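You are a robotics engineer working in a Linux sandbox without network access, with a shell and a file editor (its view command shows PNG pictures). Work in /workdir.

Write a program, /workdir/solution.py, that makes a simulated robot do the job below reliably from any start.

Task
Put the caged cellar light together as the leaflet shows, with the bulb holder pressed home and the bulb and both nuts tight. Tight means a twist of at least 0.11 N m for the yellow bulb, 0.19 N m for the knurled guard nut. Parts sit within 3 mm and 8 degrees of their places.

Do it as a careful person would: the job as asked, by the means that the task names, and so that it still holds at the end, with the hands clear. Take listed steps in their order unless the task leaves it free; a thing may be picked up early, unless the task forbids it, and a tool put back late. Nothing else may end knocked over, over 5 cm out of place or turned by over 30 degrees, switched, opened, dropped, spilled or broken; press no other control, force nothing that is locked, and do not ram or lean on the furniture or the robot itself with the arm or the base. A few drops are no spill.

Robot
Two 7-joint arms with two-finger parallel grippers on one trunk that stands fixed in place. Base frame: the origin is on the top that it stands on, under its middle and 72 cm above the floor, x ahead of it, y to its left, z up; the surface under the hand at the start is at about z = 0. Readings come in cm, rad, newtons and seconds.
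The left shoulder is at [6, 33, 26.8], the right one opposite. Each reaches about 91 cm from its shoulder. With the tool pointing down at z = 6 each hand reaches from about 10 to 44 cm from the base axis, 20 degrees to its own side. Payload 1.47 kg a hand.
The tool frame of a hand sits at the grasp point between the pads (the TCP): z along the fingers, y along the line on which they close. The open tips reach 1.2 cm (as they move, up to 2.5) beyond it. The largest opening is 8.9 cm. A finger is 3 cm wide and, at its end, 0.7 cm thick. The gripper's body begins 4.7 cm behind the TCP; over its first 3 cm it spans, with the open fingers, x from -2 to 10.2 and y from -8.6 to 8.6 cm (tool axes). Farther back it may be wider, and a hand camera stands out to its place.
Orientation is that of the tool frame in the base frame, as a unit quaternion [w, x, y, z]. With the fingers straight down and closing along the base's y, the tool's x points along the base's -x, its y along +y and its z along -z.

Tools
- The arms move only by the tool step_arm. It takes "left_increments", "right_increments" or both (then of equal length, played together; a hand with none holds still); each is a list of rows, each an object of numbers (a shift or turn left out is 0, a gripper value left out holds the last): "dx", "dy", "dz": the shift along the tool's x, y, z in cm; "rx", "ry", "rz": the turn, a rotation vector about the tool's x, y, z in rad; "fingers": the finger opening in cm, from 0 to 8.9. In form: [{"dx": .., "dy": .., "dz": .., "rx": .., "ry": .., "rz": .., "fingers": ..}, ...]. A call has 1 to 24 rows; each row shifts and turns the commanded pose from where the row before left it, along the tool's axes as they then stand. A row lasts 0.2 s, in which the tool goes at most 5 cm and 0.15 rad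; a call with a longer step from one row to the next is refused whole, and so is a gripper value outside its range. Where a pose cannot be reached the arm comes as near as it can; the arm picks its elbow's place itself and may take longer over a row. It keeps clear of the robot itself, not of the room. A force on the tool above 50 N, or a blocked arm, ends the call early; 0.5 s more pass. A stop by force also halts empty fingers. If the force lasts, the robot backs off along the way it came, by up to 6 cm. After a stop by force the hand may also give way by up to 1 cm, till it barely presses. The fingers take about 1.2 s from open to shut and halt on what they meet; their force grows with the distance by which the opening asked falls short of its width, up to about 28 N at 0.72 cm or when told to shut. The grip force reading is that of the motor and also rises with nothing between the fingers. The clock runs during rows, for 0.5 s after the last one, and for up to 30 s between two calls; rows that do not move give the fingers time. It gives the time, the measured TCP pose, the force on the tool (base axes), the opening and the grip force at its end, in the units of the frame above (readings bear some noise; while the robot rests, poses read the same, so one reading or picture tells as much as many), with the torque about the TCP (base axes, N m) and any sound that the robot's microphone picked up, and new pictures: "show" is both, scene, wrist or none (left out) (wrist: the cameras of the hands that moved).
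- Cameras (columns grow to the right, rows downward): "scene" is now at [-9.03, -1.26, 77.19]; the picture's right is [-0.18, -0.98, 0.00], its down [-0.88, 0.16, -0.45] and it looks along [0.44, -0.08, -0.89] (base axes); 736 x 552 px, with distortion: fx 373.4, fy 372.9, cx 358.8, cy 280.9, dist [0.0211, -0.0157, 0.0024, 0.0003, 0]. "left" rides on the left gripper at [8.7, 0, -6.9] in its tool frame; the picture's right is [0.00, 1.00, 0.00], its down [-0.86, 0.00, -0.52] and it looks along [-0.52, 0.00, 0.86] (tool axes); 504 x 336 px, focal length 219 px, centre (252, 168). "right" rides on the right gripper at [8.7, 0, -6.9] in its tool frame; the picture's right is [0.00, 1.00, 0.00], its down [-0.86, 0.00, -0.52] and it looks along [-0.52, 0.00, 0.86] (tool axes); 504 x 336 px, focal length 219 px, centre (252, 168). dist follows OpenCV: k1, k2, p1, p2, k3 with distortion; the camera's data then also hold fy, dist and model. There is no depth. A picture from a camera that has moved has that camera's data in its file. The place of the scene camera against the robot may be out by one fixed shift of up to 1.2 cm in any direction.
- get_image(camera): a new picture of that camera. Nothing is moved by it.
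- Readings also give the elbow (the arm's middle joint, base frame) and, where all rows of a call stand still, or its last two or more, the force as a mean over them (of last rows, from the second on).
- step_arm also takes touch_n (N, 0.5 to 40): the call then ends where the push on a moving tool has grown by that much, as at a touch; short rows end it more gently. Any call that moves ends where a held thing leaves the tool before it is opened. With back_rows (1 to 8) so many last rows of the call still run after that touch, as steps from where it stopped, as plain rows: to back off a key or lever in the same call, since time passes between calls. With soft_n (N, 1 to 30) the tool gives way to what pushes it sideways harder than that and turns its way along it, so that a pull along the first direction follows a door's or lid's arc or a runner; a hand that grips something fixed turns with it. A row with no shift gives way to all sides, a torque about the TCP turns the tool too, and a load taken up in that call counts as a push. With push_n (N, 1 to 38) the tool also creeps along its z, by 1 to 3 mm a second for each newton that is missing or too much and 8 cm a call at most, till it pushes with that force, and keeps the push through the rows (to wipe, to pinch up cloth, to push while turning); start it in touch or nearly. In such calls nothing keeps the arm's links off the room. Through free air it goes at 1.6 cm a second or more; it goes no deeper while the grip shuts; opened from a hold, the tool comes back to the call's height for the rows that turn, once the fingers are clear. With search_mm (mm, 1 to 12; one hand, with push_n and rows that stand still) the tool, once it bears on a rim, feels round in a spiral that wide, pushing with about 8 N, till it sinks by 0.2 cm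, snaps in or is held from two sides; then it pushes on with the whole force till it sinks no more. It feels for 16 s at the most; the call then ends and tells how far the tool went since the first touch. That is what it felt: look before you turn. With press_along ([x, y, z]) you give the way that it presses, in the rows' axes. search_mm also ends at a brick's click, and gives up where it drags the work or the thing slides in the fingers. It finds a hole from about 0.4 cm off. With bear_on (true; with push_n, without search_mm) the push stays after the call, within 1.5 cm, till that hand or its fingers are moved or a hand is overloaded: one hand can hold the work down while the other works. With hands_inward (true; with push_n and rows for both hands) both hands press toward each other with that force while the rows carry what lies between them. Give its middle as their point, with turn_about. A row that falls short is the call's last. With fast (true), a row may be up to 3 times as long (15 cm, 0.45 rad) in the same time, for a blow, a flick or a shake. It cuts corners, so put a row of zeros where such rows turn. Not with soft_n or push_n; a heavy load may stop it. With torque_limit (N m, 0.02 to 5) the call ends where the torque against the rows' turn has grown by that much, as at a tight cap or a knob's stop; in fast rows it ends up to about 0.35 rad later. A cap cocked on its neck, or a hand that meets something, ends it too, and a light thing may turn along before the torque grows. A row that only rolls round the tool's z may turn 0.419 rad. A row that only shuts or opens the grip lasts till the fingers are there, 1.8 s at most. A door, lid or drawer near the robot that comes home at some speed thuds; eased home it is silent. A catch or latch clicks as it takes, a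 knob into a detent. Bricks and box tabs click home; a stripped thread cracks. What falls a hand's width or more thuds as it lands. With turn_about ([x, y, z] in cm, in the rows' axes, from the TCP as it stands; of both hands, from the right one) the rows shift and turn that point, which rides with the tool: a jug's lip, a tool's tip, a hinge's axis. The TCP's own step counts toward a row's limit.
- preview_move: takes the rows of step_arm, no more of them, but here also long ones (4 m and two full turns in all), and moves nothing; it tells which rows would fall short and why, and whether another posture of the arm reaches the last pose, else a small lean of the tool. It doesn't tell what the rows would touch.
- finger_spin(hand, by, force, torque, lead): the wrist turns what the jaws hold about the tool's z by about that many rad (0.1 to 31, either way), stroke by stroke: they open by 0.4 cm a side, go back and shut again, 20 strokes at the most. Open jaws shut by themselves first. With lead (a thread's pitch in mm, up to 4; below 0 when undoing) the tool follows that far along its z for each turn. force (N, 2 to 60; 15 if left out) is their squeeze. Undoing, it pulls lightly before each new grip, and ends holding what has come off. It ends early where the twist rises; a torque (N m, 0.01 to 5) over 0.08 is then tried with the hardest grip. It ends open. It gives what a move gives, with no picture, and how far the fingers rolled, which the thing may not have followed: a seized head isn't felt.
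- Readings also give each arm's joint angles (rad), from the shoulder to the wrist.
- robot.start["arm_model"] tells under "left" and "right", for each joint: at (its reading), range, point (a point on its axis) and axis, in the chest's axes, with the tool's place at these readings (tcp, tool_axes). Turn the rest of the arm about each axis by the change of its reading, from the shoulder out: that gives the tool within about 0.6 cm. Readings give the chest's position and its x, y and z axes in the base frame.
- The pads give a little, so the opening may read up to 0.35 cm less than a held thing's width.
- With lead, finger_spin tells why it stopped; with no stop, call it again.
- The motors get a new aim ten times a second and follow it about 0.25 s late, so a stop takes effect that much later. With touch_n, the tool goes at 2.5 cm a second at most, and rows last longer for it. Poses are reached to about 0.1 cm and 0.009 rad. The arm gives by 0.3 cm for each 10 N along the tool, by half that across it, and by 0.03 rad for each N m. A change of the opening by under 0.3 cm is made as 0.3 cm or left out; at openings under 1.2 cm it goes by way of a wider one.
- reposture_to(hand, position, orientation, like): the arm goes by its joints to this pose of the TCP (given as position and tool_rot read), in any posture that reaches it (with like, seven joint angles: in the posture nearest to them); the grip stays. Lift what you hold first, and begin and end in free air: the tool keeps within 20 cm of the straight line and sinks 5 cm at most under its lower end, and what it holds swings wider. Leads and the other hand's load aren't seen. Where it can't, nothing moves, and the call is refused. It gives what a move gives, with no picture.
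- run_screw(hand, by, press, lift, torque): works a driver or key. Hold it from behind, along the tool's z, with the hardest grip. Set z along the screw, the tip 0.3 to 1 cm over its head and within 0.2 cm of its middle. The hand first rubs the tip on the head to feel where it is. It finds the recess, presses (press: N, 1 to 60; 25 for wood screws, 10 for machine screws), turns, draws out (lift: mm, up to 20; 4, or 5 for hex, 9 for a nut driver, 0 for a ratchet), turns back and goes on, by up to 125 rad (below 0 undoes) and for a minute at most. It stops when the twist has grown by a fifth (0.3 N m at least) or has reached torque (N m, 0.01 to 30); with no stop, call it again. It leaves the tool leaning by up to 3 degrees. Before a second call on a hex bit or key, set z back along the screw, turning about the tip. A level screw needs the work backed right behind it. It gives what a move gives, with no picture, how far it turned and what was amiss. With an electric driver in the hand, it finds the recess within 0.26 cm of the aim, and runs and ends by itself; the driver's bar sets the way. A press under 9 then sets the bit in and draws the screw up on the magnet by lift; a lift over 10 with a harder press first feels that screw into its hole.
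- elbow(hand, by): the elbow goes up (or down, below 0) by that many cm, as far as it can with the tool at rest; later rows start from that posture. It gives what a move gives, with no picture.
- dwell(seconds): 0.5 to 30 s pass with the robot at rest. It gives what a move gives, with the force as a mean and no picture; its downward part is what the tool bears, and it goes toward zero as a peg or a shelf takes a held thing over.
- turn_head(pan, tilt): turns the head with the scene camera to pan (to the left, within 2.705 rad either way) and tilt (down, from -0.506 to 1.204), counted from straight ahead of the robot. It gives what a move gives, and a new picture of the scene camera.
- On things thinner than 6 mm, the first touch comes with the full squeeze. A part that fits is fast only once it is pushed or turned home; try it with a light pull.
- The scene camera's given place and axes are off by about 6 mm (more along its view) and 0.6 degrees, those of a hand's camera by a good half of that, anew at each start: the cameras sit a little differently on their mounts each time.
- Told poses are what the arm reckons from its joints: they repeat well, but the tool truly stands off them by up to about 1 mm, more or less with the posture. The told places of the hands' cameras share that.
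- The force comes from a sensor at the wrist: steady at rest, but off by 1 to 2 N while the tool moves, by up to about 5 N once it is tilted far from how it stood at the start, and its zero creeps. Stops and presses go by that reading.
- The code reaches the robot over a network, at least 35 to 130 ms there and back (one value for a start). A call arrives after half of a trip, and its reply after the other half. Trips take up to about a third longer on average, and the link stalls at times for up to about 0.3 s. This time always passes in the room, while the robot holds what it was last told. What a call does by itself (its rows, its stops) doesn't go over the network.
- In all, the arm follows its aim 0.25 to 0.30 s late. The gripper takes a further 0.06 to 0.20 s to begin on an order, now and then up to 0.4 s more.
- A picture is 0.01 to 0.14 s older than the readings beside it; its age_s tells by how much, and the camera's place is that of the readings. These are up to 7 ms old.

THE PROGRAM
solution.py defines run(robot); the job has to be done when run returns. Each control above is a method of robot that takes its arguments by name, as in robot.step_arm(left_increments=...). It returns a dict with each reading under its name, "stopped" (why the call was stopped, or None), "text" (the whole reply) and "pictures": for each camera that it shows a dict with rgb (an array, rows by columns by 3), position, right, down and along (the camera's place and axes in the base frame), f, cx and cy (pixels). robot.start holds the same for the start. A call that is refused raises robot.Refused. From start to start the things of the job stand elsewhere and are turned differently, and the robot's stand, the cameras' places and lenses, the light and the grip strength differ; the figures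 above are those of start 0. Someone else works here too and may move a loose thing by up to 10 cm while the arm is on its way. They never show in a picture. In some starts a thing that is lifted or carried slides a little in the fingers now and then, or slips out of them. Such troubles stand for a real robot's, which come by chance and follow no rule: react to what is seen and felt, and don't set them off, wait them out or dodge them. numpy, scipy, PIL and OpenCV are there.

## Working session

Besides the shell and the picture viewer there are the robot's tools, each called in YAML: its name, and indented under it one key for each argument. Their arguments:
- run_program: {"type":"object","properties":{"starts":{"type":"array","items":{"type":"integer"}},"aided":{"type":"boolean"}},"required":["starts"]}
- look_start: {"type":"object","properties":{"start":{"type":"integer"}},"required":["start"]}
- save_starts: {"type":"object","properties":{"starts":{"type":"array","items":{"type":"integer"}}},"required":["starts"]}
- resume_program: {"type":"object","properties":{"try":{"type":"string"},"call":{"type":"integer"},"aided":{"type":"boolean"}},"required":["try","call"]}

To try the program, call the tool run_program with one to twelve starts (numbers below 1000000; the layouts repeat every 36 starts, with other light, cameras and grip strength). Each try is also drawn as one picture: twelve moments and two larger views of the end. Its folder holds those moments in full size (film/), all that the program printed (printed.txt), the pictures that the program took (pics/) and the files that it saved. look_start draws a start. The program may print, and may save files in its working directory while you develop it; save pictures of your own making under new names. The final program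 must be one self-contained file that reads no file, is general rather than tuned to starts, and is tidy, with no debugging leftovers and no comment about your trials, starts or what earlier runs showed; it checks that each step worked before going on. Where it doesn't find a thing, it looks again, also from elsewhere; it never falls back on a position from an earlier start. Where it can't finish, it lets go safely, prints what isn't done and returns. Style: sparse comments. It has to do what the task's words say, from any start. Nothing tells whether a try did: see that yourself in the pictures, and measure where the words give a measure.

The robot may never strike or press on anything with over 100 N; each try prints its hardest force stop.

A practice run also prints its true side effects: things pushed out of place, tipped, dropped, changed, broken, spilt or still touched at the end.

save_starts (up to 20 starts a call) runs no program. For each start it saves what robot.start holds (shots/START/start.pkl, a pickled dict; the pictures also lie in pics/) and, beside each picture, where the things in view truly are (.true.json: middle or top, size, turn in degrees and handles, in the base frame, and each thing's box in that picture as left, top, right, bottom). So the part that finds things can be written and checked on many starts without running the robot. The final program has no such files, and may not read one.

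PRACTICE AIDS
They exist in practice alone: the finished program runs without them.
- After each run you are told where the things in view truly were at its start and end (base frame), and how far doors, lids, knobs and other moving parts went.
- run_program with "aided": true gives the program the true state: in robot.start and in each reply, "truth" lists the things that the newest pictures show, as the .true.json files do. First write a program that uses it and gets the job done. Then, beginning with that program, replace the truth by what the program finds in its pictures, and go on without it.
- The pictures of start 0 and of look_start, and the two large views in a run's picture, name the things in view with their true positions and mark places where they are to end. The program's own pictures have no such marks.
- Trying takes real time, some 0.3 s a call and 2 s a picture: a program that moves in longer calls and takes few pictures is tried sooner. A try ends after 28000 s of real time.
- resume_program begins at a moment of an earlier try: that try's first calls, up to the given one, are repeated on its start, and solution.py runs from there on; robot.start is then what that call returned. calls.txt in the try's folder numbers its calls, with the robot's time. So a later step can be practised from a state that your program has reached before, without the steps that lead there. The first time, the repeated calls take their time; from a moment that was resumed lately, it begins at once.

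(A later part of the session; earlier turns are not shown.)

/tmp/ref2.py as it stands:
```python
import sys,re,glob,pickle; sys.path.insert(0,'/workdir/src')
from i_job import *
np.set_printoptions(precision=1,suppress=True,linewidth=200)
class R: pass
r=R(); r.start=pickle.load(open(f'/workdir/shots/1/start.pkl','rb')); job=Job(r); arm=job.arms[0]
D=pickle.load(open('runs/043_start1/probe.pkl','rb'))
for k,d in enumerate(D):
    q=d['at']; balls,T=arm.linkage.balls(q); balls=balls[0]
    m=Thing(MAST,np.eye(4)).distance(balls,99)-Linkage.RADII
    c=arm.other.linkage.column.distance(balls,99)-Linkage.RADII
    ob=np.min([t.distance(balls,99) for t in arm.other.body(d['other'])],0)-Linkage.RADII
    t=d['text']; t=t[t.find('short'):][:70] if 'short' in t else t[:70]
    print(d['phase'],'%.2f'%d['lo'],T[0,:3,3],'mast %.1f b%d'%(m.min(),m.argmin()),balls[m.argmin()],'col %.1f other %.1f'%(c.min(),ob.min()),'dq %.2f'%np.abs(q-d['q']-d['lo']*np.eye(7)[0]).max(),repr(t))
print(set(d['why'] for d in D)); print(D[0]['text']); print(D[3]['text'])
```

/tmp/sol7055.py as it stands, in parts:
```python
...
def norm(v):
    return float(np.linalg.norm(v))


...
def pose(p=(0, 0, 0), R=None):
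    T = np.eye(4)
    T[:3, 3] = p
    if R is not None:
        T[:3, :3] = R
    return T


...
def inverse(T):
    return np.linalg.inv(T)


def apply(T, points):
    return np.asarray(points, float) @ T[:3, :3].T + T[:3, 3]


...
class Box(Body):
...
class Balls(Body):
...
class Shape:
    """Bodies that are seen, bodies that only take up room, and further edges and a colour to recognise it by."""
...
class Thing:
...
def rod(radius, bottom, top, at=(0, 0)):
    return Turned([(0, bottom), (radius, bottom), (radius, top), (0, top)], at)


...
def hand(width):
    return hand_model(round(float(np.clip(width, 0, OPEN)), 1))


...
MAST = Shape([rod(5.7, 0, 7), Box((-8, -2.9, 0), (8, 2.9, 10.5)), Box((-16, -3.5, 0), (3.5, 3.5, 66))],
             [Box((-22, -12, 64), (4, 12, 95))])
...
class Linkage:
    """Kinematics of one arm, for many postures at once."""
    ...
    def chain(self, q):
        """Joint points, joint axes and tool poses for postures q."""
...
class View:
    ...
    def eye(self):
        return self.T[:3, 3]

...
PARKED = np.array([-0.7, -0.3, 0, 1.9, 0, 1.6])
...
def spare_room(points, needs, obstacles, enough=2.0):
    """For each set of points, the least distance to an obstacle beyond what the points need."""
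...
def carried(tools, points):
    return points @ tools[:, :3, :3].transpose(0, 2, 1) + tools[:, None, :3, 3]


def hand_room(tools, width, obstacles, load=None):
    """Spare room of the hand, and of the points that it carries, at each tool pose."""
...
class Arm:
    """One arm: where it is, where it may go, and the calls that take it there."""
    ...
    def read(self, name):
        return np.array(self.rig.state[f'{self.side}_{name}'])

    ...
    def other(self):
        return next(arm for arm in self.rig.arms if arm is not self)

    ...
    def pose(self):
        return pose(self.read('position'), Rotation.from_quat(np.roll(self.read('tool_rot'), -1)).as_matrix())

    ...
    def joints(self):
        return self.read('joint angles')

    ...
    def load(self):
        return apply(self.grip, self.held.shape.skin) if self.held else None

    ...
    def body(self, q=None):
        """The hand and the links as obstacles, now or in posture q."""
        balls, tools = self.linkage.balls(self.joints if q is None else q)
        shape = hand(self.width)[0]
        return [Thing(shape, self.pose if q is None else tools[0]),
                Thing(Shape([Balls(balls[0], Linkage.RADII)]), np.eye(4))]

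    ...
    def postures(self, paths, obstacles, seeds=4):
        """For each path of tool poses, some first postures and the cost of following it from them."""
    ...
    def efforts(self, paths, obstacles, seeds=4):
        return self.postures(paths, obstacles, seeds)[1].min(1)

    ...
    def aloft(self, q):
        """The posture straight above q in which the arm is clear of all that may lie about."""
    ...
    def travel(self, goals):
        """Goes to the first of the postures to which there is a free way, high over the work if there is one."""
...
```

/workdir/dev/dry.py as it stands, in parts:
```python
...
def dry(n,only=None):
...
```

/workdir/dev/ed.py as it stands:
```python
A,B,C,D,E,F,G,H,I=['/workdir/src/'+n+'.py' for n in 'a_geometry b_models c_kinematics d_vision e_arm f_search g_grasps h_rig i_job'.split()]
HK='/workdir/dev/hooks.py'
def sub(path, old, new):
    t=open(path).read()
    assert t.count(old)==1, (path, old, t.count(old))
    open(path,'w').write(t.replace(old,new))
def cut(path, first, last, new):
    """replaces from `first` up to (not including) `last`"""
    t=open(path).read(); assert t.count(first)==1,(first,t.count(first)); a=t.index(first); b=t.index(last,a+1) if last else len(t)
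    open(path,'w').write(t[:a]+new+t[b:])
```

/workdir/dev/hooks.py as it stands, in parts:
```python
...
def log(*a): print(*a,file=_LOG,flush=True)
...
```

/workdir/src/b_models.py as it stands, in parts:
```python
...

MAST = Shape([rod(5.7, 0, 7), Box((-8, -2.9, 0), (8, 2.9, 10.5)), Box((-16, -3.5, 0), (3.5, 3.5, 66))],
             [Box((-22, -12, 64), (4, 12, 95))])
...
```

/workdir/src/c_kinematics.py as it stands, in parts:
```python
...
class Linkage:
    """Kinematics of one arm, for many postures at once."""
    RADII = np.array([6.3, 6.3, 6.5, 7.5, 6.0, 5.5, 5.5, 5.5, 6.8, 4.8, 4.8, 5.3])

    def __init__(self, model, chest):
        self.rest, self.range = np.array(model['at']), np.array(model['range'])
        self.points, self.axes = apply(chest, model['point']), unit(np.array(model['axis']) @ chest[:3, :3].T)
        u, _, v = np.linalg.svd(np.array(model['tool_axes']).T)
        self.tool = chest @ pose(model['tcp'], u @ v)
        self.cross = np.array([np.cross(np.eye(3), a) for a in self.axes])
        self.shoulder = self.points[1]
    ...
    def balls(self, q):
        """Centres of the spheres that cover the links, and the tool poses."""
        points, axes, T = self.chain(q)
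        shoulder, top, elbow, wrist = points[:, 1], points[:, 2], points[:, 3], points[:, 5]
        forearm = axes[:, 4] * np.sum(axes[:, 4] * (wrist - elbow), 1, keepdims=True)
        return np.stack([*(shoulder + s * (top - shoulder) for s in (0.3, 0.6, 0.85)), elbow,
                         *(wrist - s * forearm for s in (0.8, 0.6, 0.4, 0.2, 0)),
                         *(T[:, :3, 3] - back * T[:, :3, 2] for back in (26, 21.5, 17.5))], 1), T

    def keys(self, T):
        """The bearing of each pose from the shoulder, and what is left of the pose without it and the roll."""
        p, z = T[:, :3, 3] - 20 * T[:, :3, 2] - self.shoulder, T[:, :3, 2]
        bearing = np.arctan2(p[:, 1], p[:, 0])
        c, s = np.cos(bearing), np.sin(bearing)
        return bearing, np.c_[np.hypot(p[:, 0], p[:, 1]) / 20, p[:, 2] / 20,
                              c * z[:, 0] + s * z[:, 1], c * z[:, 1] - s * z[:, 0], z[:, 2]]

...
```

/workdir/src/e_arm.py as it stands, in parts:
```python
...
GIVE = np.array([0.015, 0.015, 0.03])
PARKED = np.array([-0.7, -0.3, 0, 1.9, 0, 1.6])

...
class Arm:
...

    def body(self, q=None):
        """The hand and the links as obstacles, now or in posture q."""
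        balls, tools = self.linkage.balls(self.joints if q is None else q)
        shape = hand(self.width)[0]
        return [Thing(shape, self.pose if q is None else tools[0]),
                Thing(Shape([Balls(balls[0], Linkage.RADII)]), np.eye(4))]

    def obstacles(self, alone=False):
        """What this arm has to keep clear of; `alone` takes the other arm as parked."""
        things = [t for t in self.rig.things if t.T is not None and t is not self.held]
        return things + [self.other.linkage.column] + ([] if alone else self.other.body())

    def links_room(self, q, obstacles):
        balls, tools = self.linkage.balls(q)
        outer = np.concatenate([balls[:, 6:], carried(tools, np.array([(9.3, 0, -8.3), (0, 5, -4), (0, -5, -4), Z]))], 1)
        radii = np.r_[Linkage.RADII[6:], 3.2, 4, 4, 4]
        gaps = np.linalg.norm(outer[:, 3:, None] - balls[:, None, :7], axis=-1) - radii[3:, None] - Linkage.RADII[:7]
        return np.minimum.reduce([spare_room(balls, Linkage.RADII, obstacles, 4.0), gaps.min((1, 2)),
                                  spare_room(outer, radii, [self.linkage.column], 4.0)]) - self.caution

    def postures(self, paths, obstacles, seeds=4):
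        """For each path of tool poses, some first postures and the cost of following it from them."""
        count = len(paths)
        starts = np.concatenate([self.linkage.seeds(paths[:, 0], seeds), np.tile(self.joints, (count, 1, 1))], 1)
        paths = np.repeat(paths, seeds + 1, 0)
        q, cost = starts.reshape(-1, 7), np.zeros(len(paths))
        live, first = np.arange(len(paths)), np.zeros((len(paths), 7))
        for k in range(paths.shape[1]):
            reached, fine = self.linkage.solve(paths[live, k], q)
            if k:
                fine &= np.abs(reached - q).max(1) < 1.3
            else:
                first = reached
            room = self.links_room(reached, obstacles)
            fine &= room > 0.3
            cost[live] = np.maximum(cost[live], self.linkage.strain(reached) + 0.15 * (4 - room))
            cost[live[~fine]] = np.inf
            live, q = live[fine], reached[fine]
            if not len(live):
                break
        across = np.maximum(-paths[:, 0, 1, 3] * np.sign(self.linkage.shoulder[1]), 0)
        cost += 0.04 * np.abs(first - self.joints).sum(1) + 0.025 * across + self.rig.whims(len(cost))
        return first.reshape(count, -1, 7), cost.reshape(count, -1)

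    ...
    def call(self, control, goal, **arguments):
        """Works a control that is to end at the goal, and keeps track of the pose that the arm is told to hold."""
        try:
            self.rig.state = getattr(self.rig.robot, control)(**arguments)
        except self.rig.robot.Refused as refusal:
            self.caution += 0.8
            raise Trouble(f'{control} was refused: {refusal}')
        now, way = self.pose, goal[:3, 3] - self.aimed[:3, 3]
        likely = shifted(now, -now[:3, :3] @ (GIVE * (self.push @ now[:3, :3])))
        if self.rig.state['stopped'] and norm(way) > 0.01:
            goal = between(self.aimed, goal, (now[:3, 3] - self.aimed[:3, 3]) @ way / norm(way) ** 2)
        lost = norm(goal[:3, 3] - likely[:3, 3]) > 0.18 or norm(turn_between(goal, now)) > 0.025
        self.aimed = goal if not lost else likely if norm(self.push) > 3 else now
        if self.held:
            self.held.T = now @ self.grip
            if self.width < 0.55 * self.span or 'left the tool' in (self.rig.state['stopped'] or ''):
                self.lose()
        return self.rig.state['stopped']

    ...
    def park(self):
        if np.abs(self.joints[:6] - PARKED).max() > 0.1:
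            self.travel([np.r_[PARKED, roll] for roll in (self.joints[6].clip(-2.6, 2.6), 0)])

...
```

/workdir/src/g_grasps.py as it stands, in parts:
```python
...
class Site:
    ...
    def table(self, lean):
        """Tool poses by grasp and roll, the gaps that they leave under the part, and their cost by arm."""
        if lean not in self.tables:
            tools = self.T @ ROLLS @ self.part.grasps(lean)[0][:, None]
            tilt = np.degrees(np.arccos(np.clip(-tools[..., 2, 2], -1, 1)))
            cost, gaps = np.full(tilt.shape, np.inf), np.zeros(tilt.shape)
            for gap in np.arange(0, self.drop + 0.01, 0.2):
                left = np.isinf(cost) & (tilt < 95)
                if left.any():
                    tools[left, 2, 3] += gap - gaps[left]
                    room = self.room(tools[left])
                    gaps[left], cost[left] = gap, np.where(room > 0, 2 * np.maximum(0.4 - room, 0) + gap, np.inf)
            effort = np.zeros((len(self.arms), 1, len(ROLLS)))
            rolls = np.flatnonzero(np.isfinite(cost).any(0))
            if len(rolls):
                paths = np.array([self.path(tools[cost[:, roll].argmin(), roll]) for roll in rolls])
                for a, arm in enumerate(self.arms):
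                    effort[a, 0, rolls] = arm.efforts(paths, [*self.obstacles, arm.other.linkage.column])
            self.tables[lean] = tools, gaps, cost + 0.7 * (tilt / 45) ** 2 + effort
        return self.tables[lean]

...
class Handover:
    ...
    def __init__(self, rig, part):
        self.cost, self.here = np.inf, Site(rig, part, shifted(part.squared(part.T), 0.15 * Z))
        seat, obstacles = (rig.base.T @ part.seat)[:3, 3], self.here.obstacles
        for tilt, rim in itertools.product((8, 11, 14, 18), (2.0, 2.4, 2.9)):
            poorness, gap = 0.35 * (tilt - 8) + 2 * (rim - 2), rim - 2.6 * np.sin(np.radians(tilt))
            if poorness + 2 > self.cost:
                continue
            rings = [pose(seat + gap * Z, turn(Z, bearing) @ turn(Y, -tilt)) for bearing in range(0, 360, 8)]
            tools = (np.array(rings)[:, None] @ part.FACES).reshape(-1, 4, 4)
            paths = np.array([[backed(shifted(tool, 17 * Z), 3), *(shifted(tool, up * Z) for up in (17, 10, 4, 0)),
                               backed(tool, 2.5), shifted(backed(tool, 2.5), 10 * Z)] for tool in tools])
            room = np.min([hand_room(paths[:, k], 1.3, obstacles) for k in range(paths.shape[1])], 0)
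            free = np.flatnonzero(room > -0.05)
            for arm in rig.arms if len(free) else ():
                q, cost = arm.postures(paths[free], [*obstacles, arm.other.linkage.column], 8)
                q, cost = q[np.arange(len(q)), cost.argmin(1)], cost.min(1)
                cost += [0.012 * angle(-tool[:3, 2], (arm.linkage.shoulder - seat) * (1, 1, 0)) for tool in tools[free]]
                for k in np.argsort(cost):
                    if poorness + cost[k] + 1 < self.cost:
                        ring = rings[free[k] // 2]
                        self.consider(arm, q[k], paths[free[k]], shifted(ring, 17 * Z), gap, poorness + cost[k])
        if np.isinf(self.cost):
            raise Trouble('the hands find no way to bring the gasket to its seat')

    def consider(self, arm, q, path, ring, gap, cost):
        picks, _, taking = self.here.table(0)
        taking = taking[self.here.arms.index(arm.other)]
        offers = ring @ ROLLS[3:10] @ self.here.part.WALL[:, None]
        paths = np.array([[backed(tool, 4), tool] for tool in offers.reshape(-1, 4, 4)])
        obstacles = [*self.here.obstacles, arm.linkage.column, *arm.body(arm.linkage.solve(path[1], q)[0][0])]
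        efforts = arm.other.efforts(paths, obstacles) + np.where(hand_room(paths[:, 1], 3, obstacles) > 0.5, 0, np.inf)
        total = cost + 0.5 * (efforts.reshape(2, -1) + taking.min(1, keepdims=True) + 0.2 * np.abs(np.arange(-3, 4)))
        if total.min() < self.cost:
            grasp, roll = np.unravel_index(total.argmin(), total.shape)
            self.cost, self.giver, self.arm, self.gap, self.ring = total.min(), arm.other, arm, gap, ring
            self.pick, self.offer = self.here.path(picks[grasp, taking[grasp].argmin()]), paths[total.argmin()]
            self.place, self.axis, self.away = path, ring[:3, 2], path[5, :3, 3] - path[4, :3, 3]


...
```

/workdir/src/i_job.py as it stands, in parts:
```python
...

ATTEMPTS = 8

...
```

View /workdir/runs/043_start1/film.png

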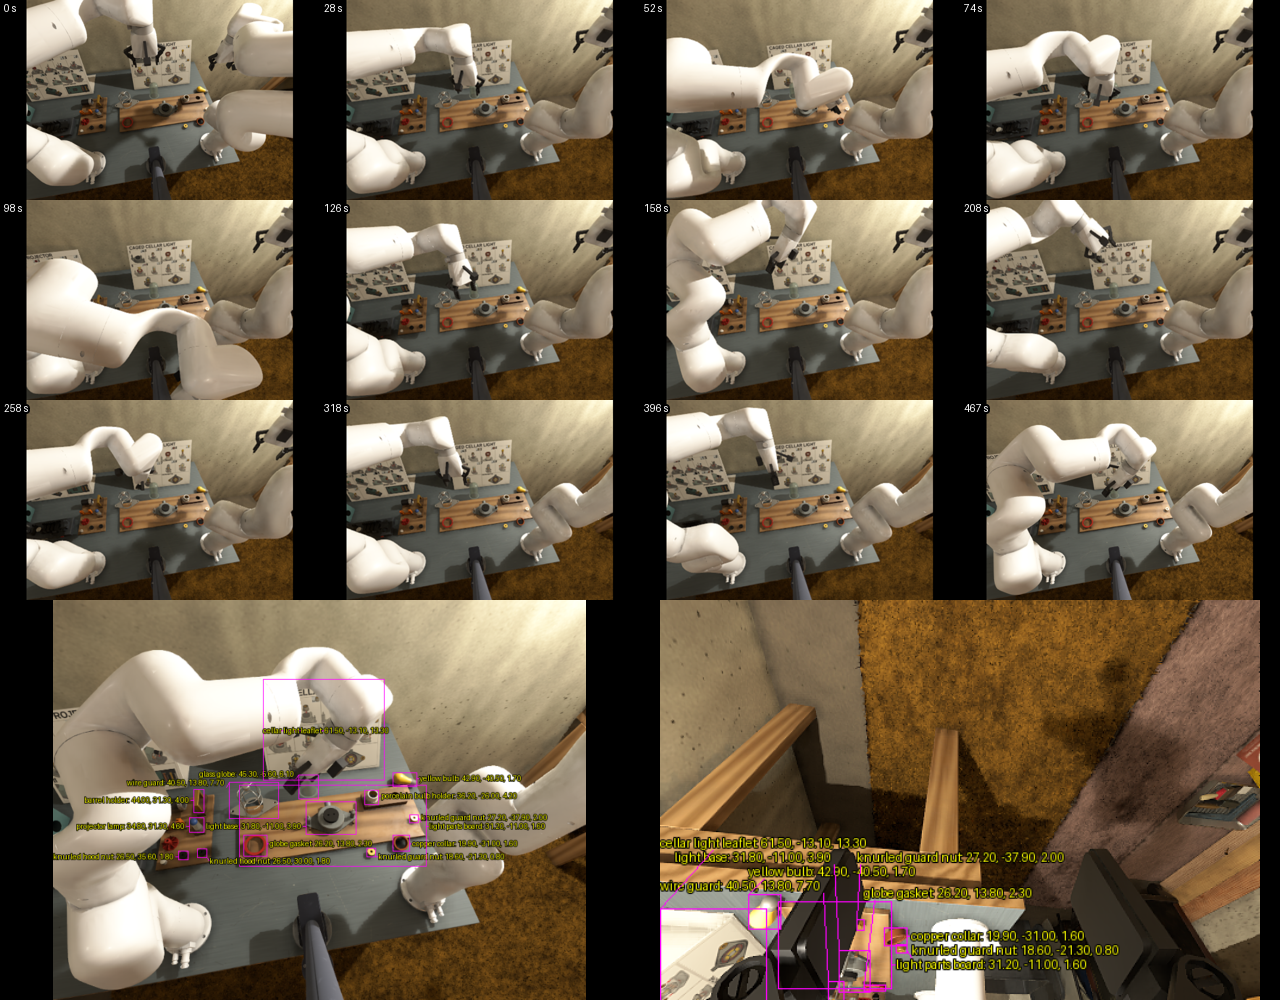

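```bash
cd /workdir && cat > /tmp/ref4.py <<'EOF'
exec(open('/tmp/ref2.py').read().split('for k,d')[0])
np.set_printoptions(precision=1,suppress=True,linewidth=200)
o=arm.other.linkage
def seg(p,a,b):
    t=np.clip((p-a)@(b-a)/((b-a)@(b-a)),0,1); return np.linalg.norm(p-a-t[...,None]*(b-a),axis=-1)
def rep(tag,q,qo):
    P,A,T=arm.linkage.chain(q); T=T[0]; Po=o.chain(qo)[0][0]
    pts=dict(tcp=T[:3,3],cam=apply(T,(8.7,0,-6.9)),g10=apply(T,(0,0,-10)),fl=apply(T,(0,0,-15)),w7=apply(T,(0,0,-24.7)),wr=P[0,5])
    print(tag,' '.join('%s %.1f'%(k,seg(p,Po[1],Po[3])) for k,p in pts.items()),'| sh',' '.join('%.1f'%norm(p-Po[1]) for p in pts.values()),'| tcp',T[:3,3],'cam',pts['cam'])
for k,d in enumerate(D):
    if 'other arm' in d['text']: rep(k,d['at'],d['other'])
print('accepted, phase 0')
for k in (1,16,25): rep(k,D[k]['at'],D[k]['other'])
print('refused')
for f in sorted(glob.glob('/workdir/runs/042_start*/log.txt')):
    for l in open(f):
        if 'REFUSED' in l and "'left'" in l:
            d=eval(l[l.index('{'):l.index('}')+1]); rep(l.split()[0],d['like'],np.r_[PARKED,0])
EOF
OMP_NUM_THREADS=1 python /tmp/ref4.py; python - <<'EOF'
import pickle
D=pickle.load(open('/workdir/runs/043_start1/probe.pkl','rb'))
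for k in (2,11,17): print(D[k]['text'])
EOF
```

```text
2 tcp 24.4 cam 18.2 g10 20.4 fl 18.8 w7 15.7 wr 22.4 | sh 24.4 18.2 20.6 20.3 23.1 29.4 | tcp [ 17.8 -12.7  20.1] cam [  7.8 -15.1  24.3]
4 tcp 22.9 cam 20.0 g10 21.7 fl 21.1 w7 20.3 wr 27.3 | sh 22.9 21.5 23.6 25.4 31.0 35.7 | tcp [ 22.1 -16.7  27. ] cam [ 23.  -23.4  35.8]
11 tcp 25.1 cam 17.1 g10 25.6 fl 26.0 w7 27.1 wr 31.3 | sh 25.1 17.5 26.5 28.5 34.2 38.4 | tcp [ 16.3 -10.3  23.5] cam [ 15.5 -18.8  30.6]
12 tcp 18.3 cam 25.8 g10 18.8 fl 19.1 w7 19.9 wr 27.1 | sh 18.3 26.2 20.7 23.4 30.5 34.9 | tcp [ 15.9 -17.7  25.5] cam [12.9 -8.  30. ]
13 tcp 26.9 cam 29.5 g10 21.3 fl 18.6 w7 13.9 wr 17.7 | sh 26.9 30.2 22.3 21.4 22.9 28.8 | tcp [17.7 -8.8 25.1] cam [ 24.7 -10.3  33.5]
17 tcp 19.0 cam 19.7 g10 25.0 fl 28.0 w7 33.9 wr 34.6 | sh 19.1 23.2 27.0 31.4 40.4 41.4 | tcp [ 18.3 -18.6  29.6] cam [ 13.3 -14.4  38.6]
19 tcp 19.5 cam 13.7 g10 18.7 fl 18.5 w7 18.6 wr 26.2 | sh 19.8 17.6 22.4 25.2 32.1 37.0 | tcp [ 15.5 -15.9  29.7] cam [ 14.9 -22.9  38.3]
24 tcp 26.6 cam 29.2 g10 21.0 fl 18.3 w7 13.1 wr 19.7 | sh 26.6 30.3 22.5 21.9 23.8 30.7 | tcp [17.8 -9.1 26.1] cam [11.5 -4.  33.6]
accepted, phase 0
1 tcp 26.1 cam 31.6 g10 22.5 fl 20.8 w7 17.7 wr 25.0 | sh 26.2 33.7 25.1 25.9 30.0 36.4 | tcp [-2.  -8.1 26.2] cam [-3.1 -1.7 35.3]
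16 tcp 28.9 cam 30.8 g10 22.9 fl 20.1 w7 14.8 wr 21.0 | sh 28.9 31.2 23.5 22.0 22.3 29.7 | tcp [ 4.9 -4.6 21.9] cam [11.8 -2.6 30.3]
25 tcp 27.6 cam 24.9 g10 22.8 fl 21.0 w7 19.0 wr 25.7 | sh 28.1 29.4 25.9 26.1 29.2 36.0 | tcp [-7.7 -8.5 29.1] cam [-10.2 -11.9  39.3]
refused
#84 tcp 21.8 cam 23.6 g10 14.6 fl 12.5 w7 12.1 wr 17.4 | sh 21.8 23.6 14.6 12.5 13.8 18.4 | tcp [ 19.4 -31.    9.7] cam [ 26.4 -26.2  16.9]
#366 tcp 19.6 cam 19.7 g10 17.7 fl 17.7 w7 18.3 wr 22.8 | sh 19.6 19.7 17.8 18.8 24.0 28.8 | tcp [ 12.7 -16.4  18.7] cam [ 21.6 -21.6  23.1]
#381 tcp 19.6 cam 19.7 g10 17.7 fl 17.7 w7 18.3 wr 22.8 | sh 19.6 19.7 17.8 18.8 24.0 28.8 | tcp [ 12.7 -16.4  18.7] cam [ 21.6 -21.6  23.1]
#395 tcp 18.2 cam 13.9 g10 16.3 fl 15.7 w7 15.0 wr 20.6 | sh 18.2 14.0 18.0 19.9 26.0 31.2 | tcp [ 12.2 -16.1  24.3] cam [ 17.3 -25.   28.7]
#142 tcp 21.8 cam 13.5 g10 17.5 fl 16.4 w7 16.5 wr 18.5 | sh 21.8 13.5 17.8 17.6 21.1 26.1 | tcp [ 15.4 -13.8  22.5] cam [ 15.9 -24.9  22.5]
#177 tcp 21.8 cam 13.5 g10 17.5 fl 16.4 w7 16.5 wr 18.5 | sh 21.8 13.5 17.8 17.6 21.1 26.1 | tcp [ 15.4 -13.8  22.5] cam [ 15.9 -24.9  22.5]
#212 tcp 21.8 cam 13.4 g10 17.4 fl 16.3 w7 16.3 wr 17.8 | sh 21.8 13.4 17.6 17.4 20.8 25.5 | tcp [ 15.3 -13.9  22.2] cam [ 15.7 -24.9  22.2]
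#376 tcp 17.9 cam 21.8 g10 17.2 fl 18.1 w7 20.1 wr 21.6 | sh 17.9 21.8 17.3 19.1 25.2 27.7 | tcp [ 18.  -22.2  19.2] cam [ 26.8 -27.3  23.7]
#391 tcp 18.1 cam 22.0 g10 17.2 fl 18.0 w7 20.1 wr 21.5 | sh 18.1 22.0 17.2 18.9 24.8 27.3 | tcp [ 18.  -22.1  18.7] cam [ 26.8 -27.2  23. ]
#406 tcp 16.7 cam 23.5 g10 18.1 fl 19.1 w7 21.5 wr 23.6 | sh 16.7 23.5 19.0 21.9 29.1 31.9 | tcp [ 18.1 -21.9  23.7] cam [ 27.9 -24.6  28.2]
#369 tcp 16.0 cam 24.1 g10 16.6 fl 18.0 w7 20.9 wr 22.3 | sh 16.0 24.1 16.6 19.0 25.8 27.6 | tcp [ 17.6 -25.1  19.1] cam [ 27.4 -22.4  23.5]
#383 tcp 16.1 cam 24.1 g10 16.5 fl 18.0 w7 20.9 wr 22.2 | sh 16.1 24.1 16.5 18.9 25.7 27.4 | tcp [ 17.7 -25.3  18.9] cam [ 27.5 -22.6  23.4]
#398 tcp 15.7 cam 23.6 g10 16.0 fl 17.3 w7 19.9 wr 23.9 | sh 15.7 23.6 16.1 18.4 25.3 28.2 | tcp [ 16.7 -24.7  18.9] cam [ 21.9 -16.   23.3]
#307 tcp 19.9 cam 19.3 g10 17.8 fl 17.4 w7 17.0 wr 23.5 | sh 19.9 19.3 18.0 19.0 24.1 29.7 | tcp [ 11.7 -15.7  18.9] cam [  3.9 -13.8  26.6]
#327 tcp 19.5 cam 21.1 g10 16.8 fl 16.1 w7 14.9 wr 21.5 | sh 19.5 21.2 17.0 17.9 22.8 28.6 | tcp [ 11.3 -15.9  19.1] cam [  4.4 -11.9  26.9]
#291 tcp 16.5 cam 24.0 g10 15.8 fl 16.5 w7 17.8 wr 22.1 | sh 16.5 24.0 15.9 17.8 24.2 27.4 | tcp [ 17.6 -24.1  19.1] cam [ 25.1 -18.5  25. ]
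#306 tcp 16.6 cam 24.1 g10 15.8 fl 16.5 w7 17.8 wr 22.1 | sh 16.6 24.1 15.9 17.8 24.2 27.4 | tcp [ 17.5 -23.9  19. ] cam [ 25.2 -18.5  25. ]
#321 tcp 16.3 cam 23.7 g10 15.4 fl 16.0 w7 17.2 wr 21.8 | sh 16.3 23.7 15.5 17.4 23.8 27.1 | tcp [ 17.1 -24.   19. ] cam [ 24.8 -18.7  25. ]
#125 tcp 22.2 cam 22.3 g10 15.2 fl 13.2 w7 12.7 wr 19.9 | sh 22.2 22.3 15.2 13.2 14.4 21.3 | tcp [ 16.7 -22.6  10.3] cam [ 21.3 -18.5  19.6]
#140 tcp 16.4 cam 22.6 g10 14.9 fl 14.9 w7 15.1 wr 22.5 | sh 16.4 22.6 15.2 16.9 23.1 28.1 | tcp [ 16.6 -22.4  20.2] cam [ 23.  -18.1  28.2]
#154 tcp 22.1 cam 23.9 g10 16.3 fl 15.1 w7 15.5 wr 23.0 | sh 22.1 23.9 16.3 15.1 17.3 24.1 | tcp [ 16.3 -22.5  10.3] cam [ 22.7 -18.1  18.3]
left hand would fall short: row 2, 3, 4, 5, 6, 7, 8, 9, 10, 11, 12, 13, 14, 15 (row 2: the arm would meet the other arm; short by 0.9 cm and 0.017 rad; another posture of the arm reaches the last pose)
left hand would fall short: row 2, 3, 4, 5, 6, 7, 8, 9, 10, 11, 12, 13, 14, 15 (row 2: the arm would meet the other arm; short by 0.9 cm and 0.017 rad; another posture of the arm reaches the last pose)
left hand would fall short: row 2, 3, 4, 5, 6, 7, 8, 9, 10, 11, 12, 13, 14, 15 (row 2: the arm would meet the other arm; short by 1.1 cm and 0.017 rad; no clear posture reaches the last pose from here)
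```

```bash
cd /workdir && cat > /tmp/ref5.py <<'EOF'
exec(open('/tmp/ref2.py').read().split('for k,d')[0])
np.set_printoptions(precision=1,suppress=True,linewidth=200)
from scipy.optimize import least_squares
o=arm.other.linkage
def balls(L,q):
    P,A,T=L.chain(q); P,A,T=P[0],A[0],T[0]
    sh,top,el,wr=P[1],P[2],P[3],P[5]; fo=A[4]*(A[4]@(wr-el)); up=top-sh
    B=[(sh+6*A[1],5.6),(sh+.25*up+5.5*A[1],5.3),(sh+.5*up+2*A[1],5.6),(sh+.8*up,5.5),(el,5.6),(el-5.5*A[3],5),(wr-.8*fo-3*A[3],5.2),(wr-.6*fo,4.8),(wr-.42*fo,4.5),(wr-.22*fo+3*A[5],4.3),(wr+3.5*A[5],4.6),(wr-1.5*A[5],4.8),
       *[(T[:3,3]-b*T[:3,2],r) for b,r in ((34,4.6),(29.5,4.6),(25,4.6),(21,4.6),(17.5,5))],(sh,6),(sh-8*Z,6)]
    return np.array([b for b,_ in B]),np.array([r for _,r in B]),T
def gap(q,qo):
    b,r,T=balls(arm.linkage,q); bo,ro,_=balls(o,qo)
    g=np.linalg.norm(b[:,None]-bo,axis=2)-r[:,None]-ro; h=np.linalg.norm(apply(T,hand(8.9)[1])[:,None]-bo,axis=2)-ro
    return 'links %.1f %s hand %.1f o%d'%(g.min(),tuple(map(int,np.unravel_index(g.argmin(),g.shape))),h.min(),h.min(0).argmin())
for k,d in enumerate(D):
    if 'other arm' in d['text']: print(k,gap(d['at'],d['other']))
print('accepted'); 
for k in (1,16,25): print(k,gap(D[k]['at'],D[k]['other']))
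print('refused')
for f in sorted(glob.glob('/workdir/runs/042_start*/log.txt')):
    for l in open(f):
        if 'REFUSED' in l and "'left'" in l:
            d=eval(l[l.index('{'):l.index('}')+1]); print(l.split()[0],gap(d['like'],np.r_[PARKED,0]),end=' | ')
def seg(p,a,b):
    t=np.clip((p-a)@(b-a)/((b-a)@(b-a)),0,1); return np.linalg.norm(p-a-t[...,None]*(b-a),axis=-1)
C=[]
for d in D[:26]+[D[k] for k in(28,30,37,38)]:
    if 'body' in d['text']:
        b,r,T=balls(arm.linkage,d['at']); h=apply(T,hand(8.9)[1]); C.append((np.r_[b,h],np.r_[r,0*h[:,0]]))
def res(x): return np.array([(seg(p,np.array([x[0],0,10.]),np.array([x[1],0,70.]))-r).min()-x[2] for p,r in C])
for x0 in ((0,-20,4),(-8,-25,4),(-10,-10,4)):
    s=least_squares(res,x0,loss='soft_l1'); print('\n',s.x,res(s.x))
print(arm.linkage.chain(D[0]['at'])[0][0], apply(inverse(arm.linkage.chain(D[0]['at'])[2][0]),arm.linkage.chain(D[0]['at'])[0][0][5:]))
EOF
OMP_NUM_THREADS=1 python /tmp/ref5.py; ls runs/042_start1/pics | head -3; ls runs/043_start1/film | head -30
```

```text
2 links 2.4 (16, 1) hand 2.3 o1
4 links 7.6 (16, 1) hand 2.8 o1
11 links 11.5 (16, 1) hand 3.5 o0
12 links 5.9 (16, 1) hand 2.0 o1
13 links 1.3 (12, 4) hand 3.4 o1
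17 links 15.7 (16, 1) hand 4.0 o0
19 links 5.7 (16, 2) hand 1.9 o1
24 links -2.2 (12, 3) hand 2.9 o1
accepted
1 links 5.3 (14, 3) hand 7.4 o1
16 links 0.5 (12, 3) hand 4.9 o1
25 links 6.6 (16, 2) hand 7.0 o1
refused
#84 links -3.2 (16, 0) hand -1.2 o0 | #366 links 2.2 (16, 1) hand -2.4 o0 | #381 links 2.2 (16, 1) hand -2.4 o0 | #395 links 2.1 (16, 1) hand -0.8 o1 | #142 links 1.6 (16, 1) hand -0.3 o0 | #177 links 1.6 (16, 1) hand -0.3 o0 | #212 links 1.5 (16, 1) hand -0.4 o0 | #376 links 4.3 (16, 1) hand -0.9 o0 | #391 links 4.2 (16, 1) hand -0.7 o0 | #406 links 6.3 (16, 1) hand 0.3 o0 | #369 links 4.3 (16, 1) hand -0.4 o0 | #383 links 4.3 (16, 1) hand -0.4 o0 | #398 links 2.8 (16, 1) hand -1.5 o0 | #307 links 1.7 (16, 1) hand -1.8 o0 | #327 links 0.2 (16, 1) hand -1.3 o0 | #291 links 1.8 (16, 1) hand -1.4 o0 | #306 links 1.8 (16, 1) hand -1.4 o0 | #321 links 1.2 (16, 1) hand -1.9 o0 | #125 links -2.8 (16, 0) hand -2.1 o0 | #140 links -0.5 (16, 1) hand -1.9 o0 | #154 links -1.1 (16, 0) hand -1.9 o0 | 
 [  2.2 -15.2   0.7] [-0.2 -0.3 -0.1 -0.6 -0.1 -0.2 -0.1  0.8  0.   0.2  1.9 -0.2  1.3  0.1 -0.4 -0.4  0.1 -3.   0.3  0.6 -0.1]

 [  6.1 -17.3   0.4] [-0.2 -0.3 -0.2 -0.8 -0.1 -0.2 -0.3  0.7 -0.3  0.4  0.5 -0.4  1.5  0.2 -0.2 -0.3  0.6 -2.7  0.4  0.7 -0. ]

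 [  4.2 -16.3   0.6] [-0.2 -0.3 -0.2 -0.7 -0.4 -0.3 -0.4  0.5 -0.2  0.3  1.1 -0.4  1.3  0.2  0.   0.1  0.5 -2.9  0.4  0.6 -0.1]
[[ 6.  33.  26.8]
 [ 6.  33.  26.8]
 [ 5.2 43.8 54. ]
 [ 4.  39.1 55.9]
 [-2.2  5.1 49.2]
 [-2.2  5.1 49.2]
 [ 1.9  2.1 38. ]] [[ -7.1   2.7 -24.7]
 [  0.    0.  -15. ]]
000_left.json
000_left.png
000_right.json
00_0s.png
01_28s.png
02_52s.png
03_74s.png
04_98s.png
05_126s.png
06_158s.png
07_208s.png
08_258s.png
09_318s.png
10_396s.png
11_467s.png
```

```bash
cd /workdir
cat > /tmp/e.py <<'EOF'
exec(open('/workdir/dev/ed.py').read())
sub(C,"RADII = np.array([6.3, 6.3, 6.5, 7.5, 6.0, 5.5, 5.5, 5.5, 6.8, 4.8, 4.8, 5.3])","RADII = np.array([8.8, 7.8, 6.5, 6.5, 7.5, 6.0, 5.5, 5.5, 5.5, 6.8, 4.8, 4.8, 5.3])")
cut(C,"        return np.stack([*(shoulder + s","    def keys","""        return np.stack([*(shoulder + s * (top - shoulder) + aside * axes[:, 1]
                           for s, aside in ((0, 6), (0.25, 5.5), (0.55, 1.5), (0.85, 0))), elbow - 3 * axes[:, 3],
                         *(wrist - s * forearm for s in (0.8, 0.6, 0.4)),
                         *(wrist - s * forearm + 1.5 * axes[:, 5] for s in (0.2, 0)),
                         *(T[:, :3, 3] - back * T[:, :3, 2] for back in (26, 21.5, 17.5))], 1), T

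""")
sub(B,"MAST = Shape([rod(5.7, 0, 7), Box((-8, -2.9, 0), (8, 2.9, 10.5)), Box((-16, -3.5, 0), (3.5, 3.5, 66))],",
"MAST = Shape([rod(5.7, 0, 7), Box((-8, -2.9, 0), (8, 2.9, 10.5)), Box((-16, -3.5, 0), (3.5, 3.5, 18)),\n              Box((-20, -3.5, 0), (0, 3.5, 66))],")
sub(E,"PARKED = np.array([-0.7, -0.3, 0, 1.9, 0, 1.6])","""# Parked, an arm leans away from the work and turns the bulge of its shoulder away from it.
PARKED = np.array([-2.2, 0.25, 1.4, 1.55, -0.25, 1.55, 0])
# Spheres round the wrist and the hand, in the tool frame.
HAND_BALLS = np.array([(9.3, 0, -8.3), (0, 3.5, -5), (0, -3.5, -5), (0, 0, -0.5)]), np.array([3.2, 4, 4, 3.5])""")
cut(E,"    def body(self, q=None):","    def postures(","""    def body(self, q=None):
        \"\"\"The hand and the links as obstacles, now or in posture q.\"\"\"
        balls, tools = self.linkage.balls(self.joints if q is None else q)
        return [Thing(hand(self.width)[0], self.pose if q is None else tools[0]),
                Thing(Shape([Balls(balls[0], Linkage.RADII + self.other.caution)]), np.eye(4))]

    def obstacles(self, alone=False):
        \"\"\"What this arm has to keep clear of; `alone` takes the other arm as parked.\"\"\"
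        things = [t for t in self.rig.things if t.T is not None and t is not self.held]
        return things + self.other.body(PARKED if alone else None)

    def links_room(self, q, obstacles):
        \"\"\"Spare room of the links against the obstacles, and of the wrist and the hand against the robot.\"\"\"
        balls, tools = self.linkage.balls(q)
        outer = np.concatenate([balls[:, 7:], carried(tools, HAND_BALLS[0])], 1)
        radii = np.r_[Linkage.RADII[7:], HAND_BALLS[1]]
        gaps = np.linalg.norm(outer[:, 3:, None] - balls[:, None, :8], axis=-1) - radii[3:, None] - Linkage.RADII[:8]
        links = [t for t in obstacles if isinstance(t.shape.bodies[0], Balls)]
        own = np.minimum(gaps.min((1, 2)), spare_room(outer, radii, [arm.linkage.column for arm in self.rig.arms], 4.0))
        return np.minimum.reduce([spare_room(balls, Linkage.RADII, obstacles, 4.0), own - 0.5 * self.caution,
                                  spare_room(outer[:, -4:], radii[-4:], links, 4.0)])

""")
sub(E,"            self.caution += 0.8\n","            self.caution += 1.2\n")
sub(E,"""        if np.abs(self.joints[:6] - PARKED).max() > 0.1:
            self.travel([np.r_[PARKED, roll] for roll in (self.joints[6].clip(-2.6, 2.6), 0)])""","""        if np.abs(self.joints - PARKED)[:6].max() > 0.25:
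            self.travel([np.r_[PARKED[:6], self.joints[6].clip(-2.6, 2.6)], PARKED])""")
sub(G,"arm.efforts(paths, [*self.obstacles, arm.other.linkage.column])","arm.efforts(paths, [*self.obstacles, *arm.other.body(PARKED)])")
sub(G,"arm.postures(paths[free], [*obstacles, arm.other.linkage.column], 8)","arm.postures(paths[free], obstacles, 8)")
sub(G,"obstacles = [*self.here.obstacles, arm.linkage.column, *arm.body(","obstacles = [*self.here.obstacles, *arm.body(")
EOF
python /tmp/e.py; cat > /tmp/ref6.py <<'EOF'
exec(open('/tmp/ref2.py').read().split('for k,d')[0])
np.set_printoptions(precision=1,suppress=True,linewidth=200)
for kind in('other arm','body'):
    print(kind,[(k,round(float(arm.links_room(d['at'],[job.things[1]]*(kind=='body')+arm.other.body(d['other']))[0]),1),round(float(hand_room(arm.linkage.chain(d['at'])[2],8.9,[job.things[1]]*(kind=='body')+arm.other.body(d['other']))[0]),1)) for k,d in enumerate(D) if kind in d['text']])
old=np.array([-0.7,-0.3,0,1.9,0,1.6,0]); out=[]
for f in sorted(glob.glob('/workdir/runs/042_start*/log.txt')):
    for l in open(f):
        if 'REFUSED' in l and "'left'" in l:
            d=eval(l[l.index('{'):l.index('}')+1]); out.append([arm.links_room(d['like'],arm.other.body(p))[0] for p in (old,PARKED)])
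print(np.array(out).T)
for a in job.arms: b,T=a.linkage.balls(PARKED); print(b[0,[0,3,4,9]],T[0,:3,3],T[0,:3,2],a.links_room(PARKED,[]))
EOF
OMP_NUM_THREADS=1 python /tmp/ref6.py
```

```text
other arm [(2, -0.4, -1.1), (4, 0.8, -0.6), (11, -0.1, -0.5), (12, -1.5, -1.1), (13, -0.1, 0.3), (17, 1.3, 0.7), (19, -1.1, -1.1), (24, -0.2, -0.2)]
body [(0, -6.3, -1.8), (1, -1.0, -4.2), (3, -6.5, -3.5), (5, -7.4, -1.4), (6, -6.4, -3.5), (7, -2.8, -2.6), (9, 3.8, -2.1), (10, 1.3, -1.6), (14, -6.6, -2.0), (15, -8.0, -3.7), (16, 0.5, -1.1), (18, 4.0, -1.2), (20, -6.8, -1.1), (21, -8.0, -0.6), (22, -7.5, -3.6), (23, -6.6, -3.5), (25, 0.6, -2.7), (26, -6.3, -1.8), (27, -0.8, -4.1), (28, -7.4, -0.5), (29, -6.6, -3.6), (30, -6.8, 2.0), (31, -7.5, -1.3), (32, -6.4, -3.5), (33, -2.7, -2.6), (35, 3.8, -2.0), (36, 1.4, -1.5), (37, -5.8, -0.8), (38, -6.1, 0.1)]
[[-6.7 -3.6 -3.6 -3.1 -4.5 -4.5 -4.5 -4.4 -4.2 -3.7 -2.5 -2.4 -4.3 -3.1 -3.3 -2.5 -2.6 -3.1 -6.3 -5.1 -4.6]
 [-3.8  3.8  3.8  1.2  0.1  0.1  0.1  0.   0.2  0.6 -0.2 -0.3  2.2  4.   3.6  0.9  0.9  0.5  1.   0.3  2.6]]
[[ 1.1 29.5 26.8]
 [ 2.4 38.  50.9]
 [ 7.5 40.6 55.7]
 [26.9 69.6 61.8]] [33.2 74.1 37.1] [-0.  0. -1.] [4.]
[[ 10.9 -36.5  26.8]
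 [  2.4 -38.   50.9]
 [  3.3 -44.6  54.2]
 [ 29.1 -67.6  61.7]] [ 33.2 -74.1  37.1] [-0. -0. -1.] [4.]
```

```bash
cd /workdir && export OMP_NUM_THREADS=1 OPENBLAS_NUM_THREADS=1; sed -i 's/PARKED = np.array(\[-2.2, 0.25, 1.4, 1.55, -0.25, 1.55, 0\])/PARKED = np.array([-2.2, 0.25, 1.55, 1.58, -0.25, 1.55, 0])/' src/e_arm.py; sed -i 's/^ATTEMPTS = 8/ATTEMPTS = 8/' src/i_job.py; sed -i 's/^V=/ATTEMPTS=3; V=/' dev/dry.py; (timeout 500 python dev/dry.py 8:23 0:7 16:2 7:4 1:167 6:4 > /tmp/d1.txt 2>&1 &); timeout 500 python dev/dry.py 22:234 35:7 23:2 13:2 32:2 2:67 > /tmp/d2.txt 2>&1; sleep 20; cat /tmp/d1.txt /tmp/d2.txt | cut -c1-500
```

```text
8 bu[l25/60 c5.1 noroutel0(2s)*2 low*2 w33,24,90 l120 17s] ga[norouter1(3s)*17 norouter0(3s)*18 !right noway*4 norouter1(2s) FAILED 114s] t258 n140 p30 cpu131
0 ri[l0/29 c7.9 g1.0-> low noroutel0(2s) r45/44 c4.1 w27,34,65 l90 23s] t142 n83 p18 cpu23
16 bu[r29/71 c7.4 w24,37,115 r120 10s] t86 n51 p13 cpu10
7 gl[l13/15 c2.6 low*2 w26,36,155 9s] t70 n33 p13 cpu10
1 co[r25/45 c4.5 w25,59,160 5s] le[norouter0(1s)*3 hand -0.8 r15/15 c3.3 low*2 w27,34,100 r90 14s] ri[l15/14 c4.3 low*2 norouter1(2s) w32,34,19 l90 10s] t202 n116 p37 cpu29
22 bu[l24/60 c4.8 w33,35,70 l120 9s] ga[norouter1(3s)*13 norouter0(2s)*2 norouter0(3s)*14 norouter1(4s)*3 norouter0(4s)*2 !right noway*4 norouter1(2s)*2 FAILED 115s] gl[r38/38 c5.9-> low*2 l35/60 c3.8 w26,36,100 18s] t358 n207 p48 cpu142
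35 ri[r34/53 c6.8 w23,34,95 l90 7s] t96 n59 p13 cpu8
23 bu[norouter1(2s) l9/72 c5.2 low w32,24,85 r120 10s] t89 n51 p13 cpu10
13 bu[r21/37 c5.1-> l9/72 c5.8 w24,37,134 l120 15s] t127 n76 p18 cpu15
32 bu[r29/40 c6.3-> noroutel1(2s)*8 r17/71 c5.5*2 noroutel0(2s)*6 !left noway low*2 w24,37,140 r120 45s] t166 n93 p21 cpu46
2 le[l14/15 c4.1 low*2 w27,34,100 r90 10s] ri[r30/29 c4.9 low*2 w27,34,134 l90 8s] t175 n96 p26 cpu18
```

```bash
cd /workdir && export OMP_NUM_THREADS=1 OPENBLAS_NUM_THREADS=1; cat > dev/why.py <<'EOF'
"""why.py start:parts [n]: explains the n-th failed route of a dry run"""
import sys; N=int(sys.argv[2]) if len(sys.argv)>2 else 1; arg=sys.argv[1]; sys.argv=sys.argv[:1]
exec(open('/workdir/dev/dry.py').read().split("if __name__")[0])
_r=Arm.route; cnt=[0]
def nm(job,t):
    for k,v in vars(job).items():
        if v is t: return k
    return getattr(t,'name','mast' if t.shape is MAST else 'links' if isinstance(t.shape.bodies[0],Balls) else 'hand')
def rt(s,goal,high):
    r=_r(s,goal,high)
    if r is None:
        cnt[0]+=1
        if cnt[0]==N:
            print('FAIL',s.side,high,s.joints,goal,s.held and s.held.name,'w',s.width,[f.name for f in traceback.extract_stack()[3:-1]]); print('other',s.other.joints,s.other.pose[:3,3])
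            ob=s.obstacles()+[s.rig.canopy]*high
            for tag,a,b in (('up',s.joints,s.aloft(s.joints)),('mid',s.aloft(s.joints),s.aloft(goal)),('down',s.aloft(goal),goal)):
                for q in np.linspace(a,b,3 if tag!='mid' else 9):
                    T=s.linkage.chain(q)[2]; o=ob if tag=='mid' else s.obstacles()
                    h=[hand_room(T,s.width,[t],s.load)[0] for t in o]; l=[s.links_room(q,[t])[0] for t in o]
                    print(tag,q,T[0,:3,3],'hand %.1f %s links %.1f %s self %.1f'%(min(h),nm(s.rig,o[np.argmin(h)]),min(l),nm(s.rig,o[np.argmin(l)]),s.links_room(q,[])[0]))
            sys.exit()
    return r
Arm.route=rt
dry(int(arg.split(':')[0]),[int(c) for c in arg.split(':')[1]])
EOF
python dev/why.py 8:23 3 | cut -c1-220 & python dev/why.py 32:2 1 > /tmp/w2.txt; wait; cut -c1-220 /tmp/w2.txt
```

```text
FAIL left False [-2.2   0.25  1.55  1.58 -0.25  1.55 -2.44] [ 1.4   0.4   0.12  1.95 -0.7   0.76  2.38] None w 5.800000000000001 ['mount', 'g', 'pick', 'reach', 'travel']
other [-2.2   0.25  1.55  1.58 -0.25  1.55 -1.67] [ 38.39 -68.92  37.59]
up [-2.2   0.25  1.55  1.58 -0.25  1.55 -2.44] [38.34 69.   37.58] hand 2.0 table links 4.0 table self 4.0
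up [-2.2   0.25  1.55  1.58 -0.25  1.55 -2.44] [38.34 69.   37.58] hand 2.0 table links 4.0 table self 4.0
up [-2.2   0.25  1.55  1.58 -0.25  1.55 -2.44] [38.34 69.   37.58] hand 2.0 table links 4.0 table self 4.0
mid [-2.2   0.25  1.55  1.58 -0.25  1.55 -2.44] [38.34 69.   37.58] hand 2.0 table links 4.0 table self 4.0
mid [-1.75  0.25  1.38  1.62 -0.29  1.48 -1.86] [48.27 59.72 34.66] hand 2.0 table links 4.0 table self 4.0
mid [-1.31  0.25  1.2   1.65 -0.33  1.4  -1.27] [55.31 47.53 31.84] hand 0.3 room links 4.0 table self 4.0
mid [-0.86  0.25  1.03  1.69 -0.37  1.33 -0.69] [58.59 33.44 29.19] hand -0.9 room links 4.0 table self 4.0
mid [-0.41  0.25  0.86  1.73 -0.41  1.26 -0.11] [57.67 18.68 26.77] hand 0.7 room links 4.0 table self 4.0
mid [ 0.04  0.25  0.68  1.76 -0.45  1.18  0.47] [52.46  4.54 24.65] hand 2.0 table links 4.0 table self 4.0
mid [ 0.48  0.25  0.51  1.8  -0.49  1.11  1.06] [43.32 -7.74 22.87] hand 2.0 table links 4.0 table self 4.0
mid [ 0.93  0.25  0.34  1.84 -0.53  1.04  1.64] [ 30.9  -17.07  21.45] hand 2.0 table links 4.0 table self 4.0
mid [ 1.38  0.25  0.17  1.87 -0.57  0.96  2.22] [ 16.14 -22.6   20.42] hand -0.4 links links -0.7 links self 1.5
down [ 1.38  0.25  0.17  1.87 -0.57  0.96  2.22] [ 16.14 -22.6   20.42] hand -0.4 links links -0.7 links self 1.5
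down [ 1.39  0.32  0.14  1.91 -0.63  0.86  2.3 ] [ 16.33 -22.89  15.45] hand -0.6 links links 0.5 links self 0.7
down [ 1.4   0.4   0.12  1.95 -0.7   0.76  2.38] [ 16.14 -22.6   10.42] hand 1.3 links links 1.0 table self 1.0
FAIL left True [-2.2   0.25  1.55  1.58 -0.25  1.55 -2.48] [ 1.66 -0.38  0.9   2.74 -0.26  1.36  2.56] None w 8.88 ['locate', 'look', 'travel']
other [-2.2   0.25  1.55  1.58 -0.25  1.55  1.44] [ 38.42 -68.93  37.55]
up [-2.2   0.25  1.55  1.58 -0.25  1.55 -2.48] [38.35 68.98 37.55] hand 2.0 table links 4.0 table self 4.0
up [-2.2   0.25  1.55  1.58 -0.25  1.55 -2.48] [38.35 68.98 37.55] hand 2.0 table links 4.0 table self 4.0
up [-2.2   0.25  1.55  1.58 -0.25  1.55 -2.48] [38.35 68.98 37.55] hand 2.0 table links 4.0 table self 4.0
mid [-2.2   0.25  1.55  1.58 -0.25  1.55 -2.48] [38.35 68.98 37.55] hand 2.0 table links 4.0 table self 4.0
mid [-1.72  0.17  1.47  1.73 -0.25  1.53 -1.85] [48.18 51.12 31.95] hand 0.9 room links 4.0 table self 4.0
mid [-1.24  0.09  1.39  1.87 -0.25  1.5  -1.22] [48.67 32.76 27.09] hand -2.1 room links 4.0 table self 4.0
mid [-0.75  0.01  1.3   2.02 -0.26  1.48 -0.59] [41.86 18.02 23.05] hand 2.0 table links 4.0 table self 4.0
mid [-0.27 -0.06  1.22  2.16 -0.26  1.46  0.04] [31.07  9.04 19.84] hand 2.0 table links 4.0 table self 4.0
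mid [ 0.21 -0.14  1.14  2.31 -0.26  1.43  0.67] [19.62  5.92 17.39] hand -0.9 canopy links 3.2 mast self 4.0
mid [ 0.69 -0.22  1.06  2.45 -0.26  1.41  1.3 ] [ 9.98  7.34 15.56] hand -3.0 canopy links -7.1 mast self 4.0
mid [ 1.18 -0.3   0.98  2.6  -0.26  1.39  1.93] [ 3.41 11.34 14.18] hand -2.2 mast links -4.1 mast self 4.0
mid [ 1.66 -0.38  0.9   2.74 -0.26  1.36  2.56] [-0.02 15.96 13.05] hand 2.0 table links 4.0 table self 4.0
down [ 1.66 -0.38  0.9   2.74 -0.26  1.36  2.56] [-0.02 15.96 13.05] hand 2.0 table links 4.0 table self 4.0
down [ 1.66 -0.38  0.9   2.74 -0.26  1.36  2.56] [-0.02 15.96 13.05] hand 2.0 table links 4.0 table self 4.0
down [ 1.66 -0.38  0.9   2.74 -0.26  1.36  2.56] [-0.02 15.96 13.05] hand 2.0 table links 4.0 table self 4.0
```

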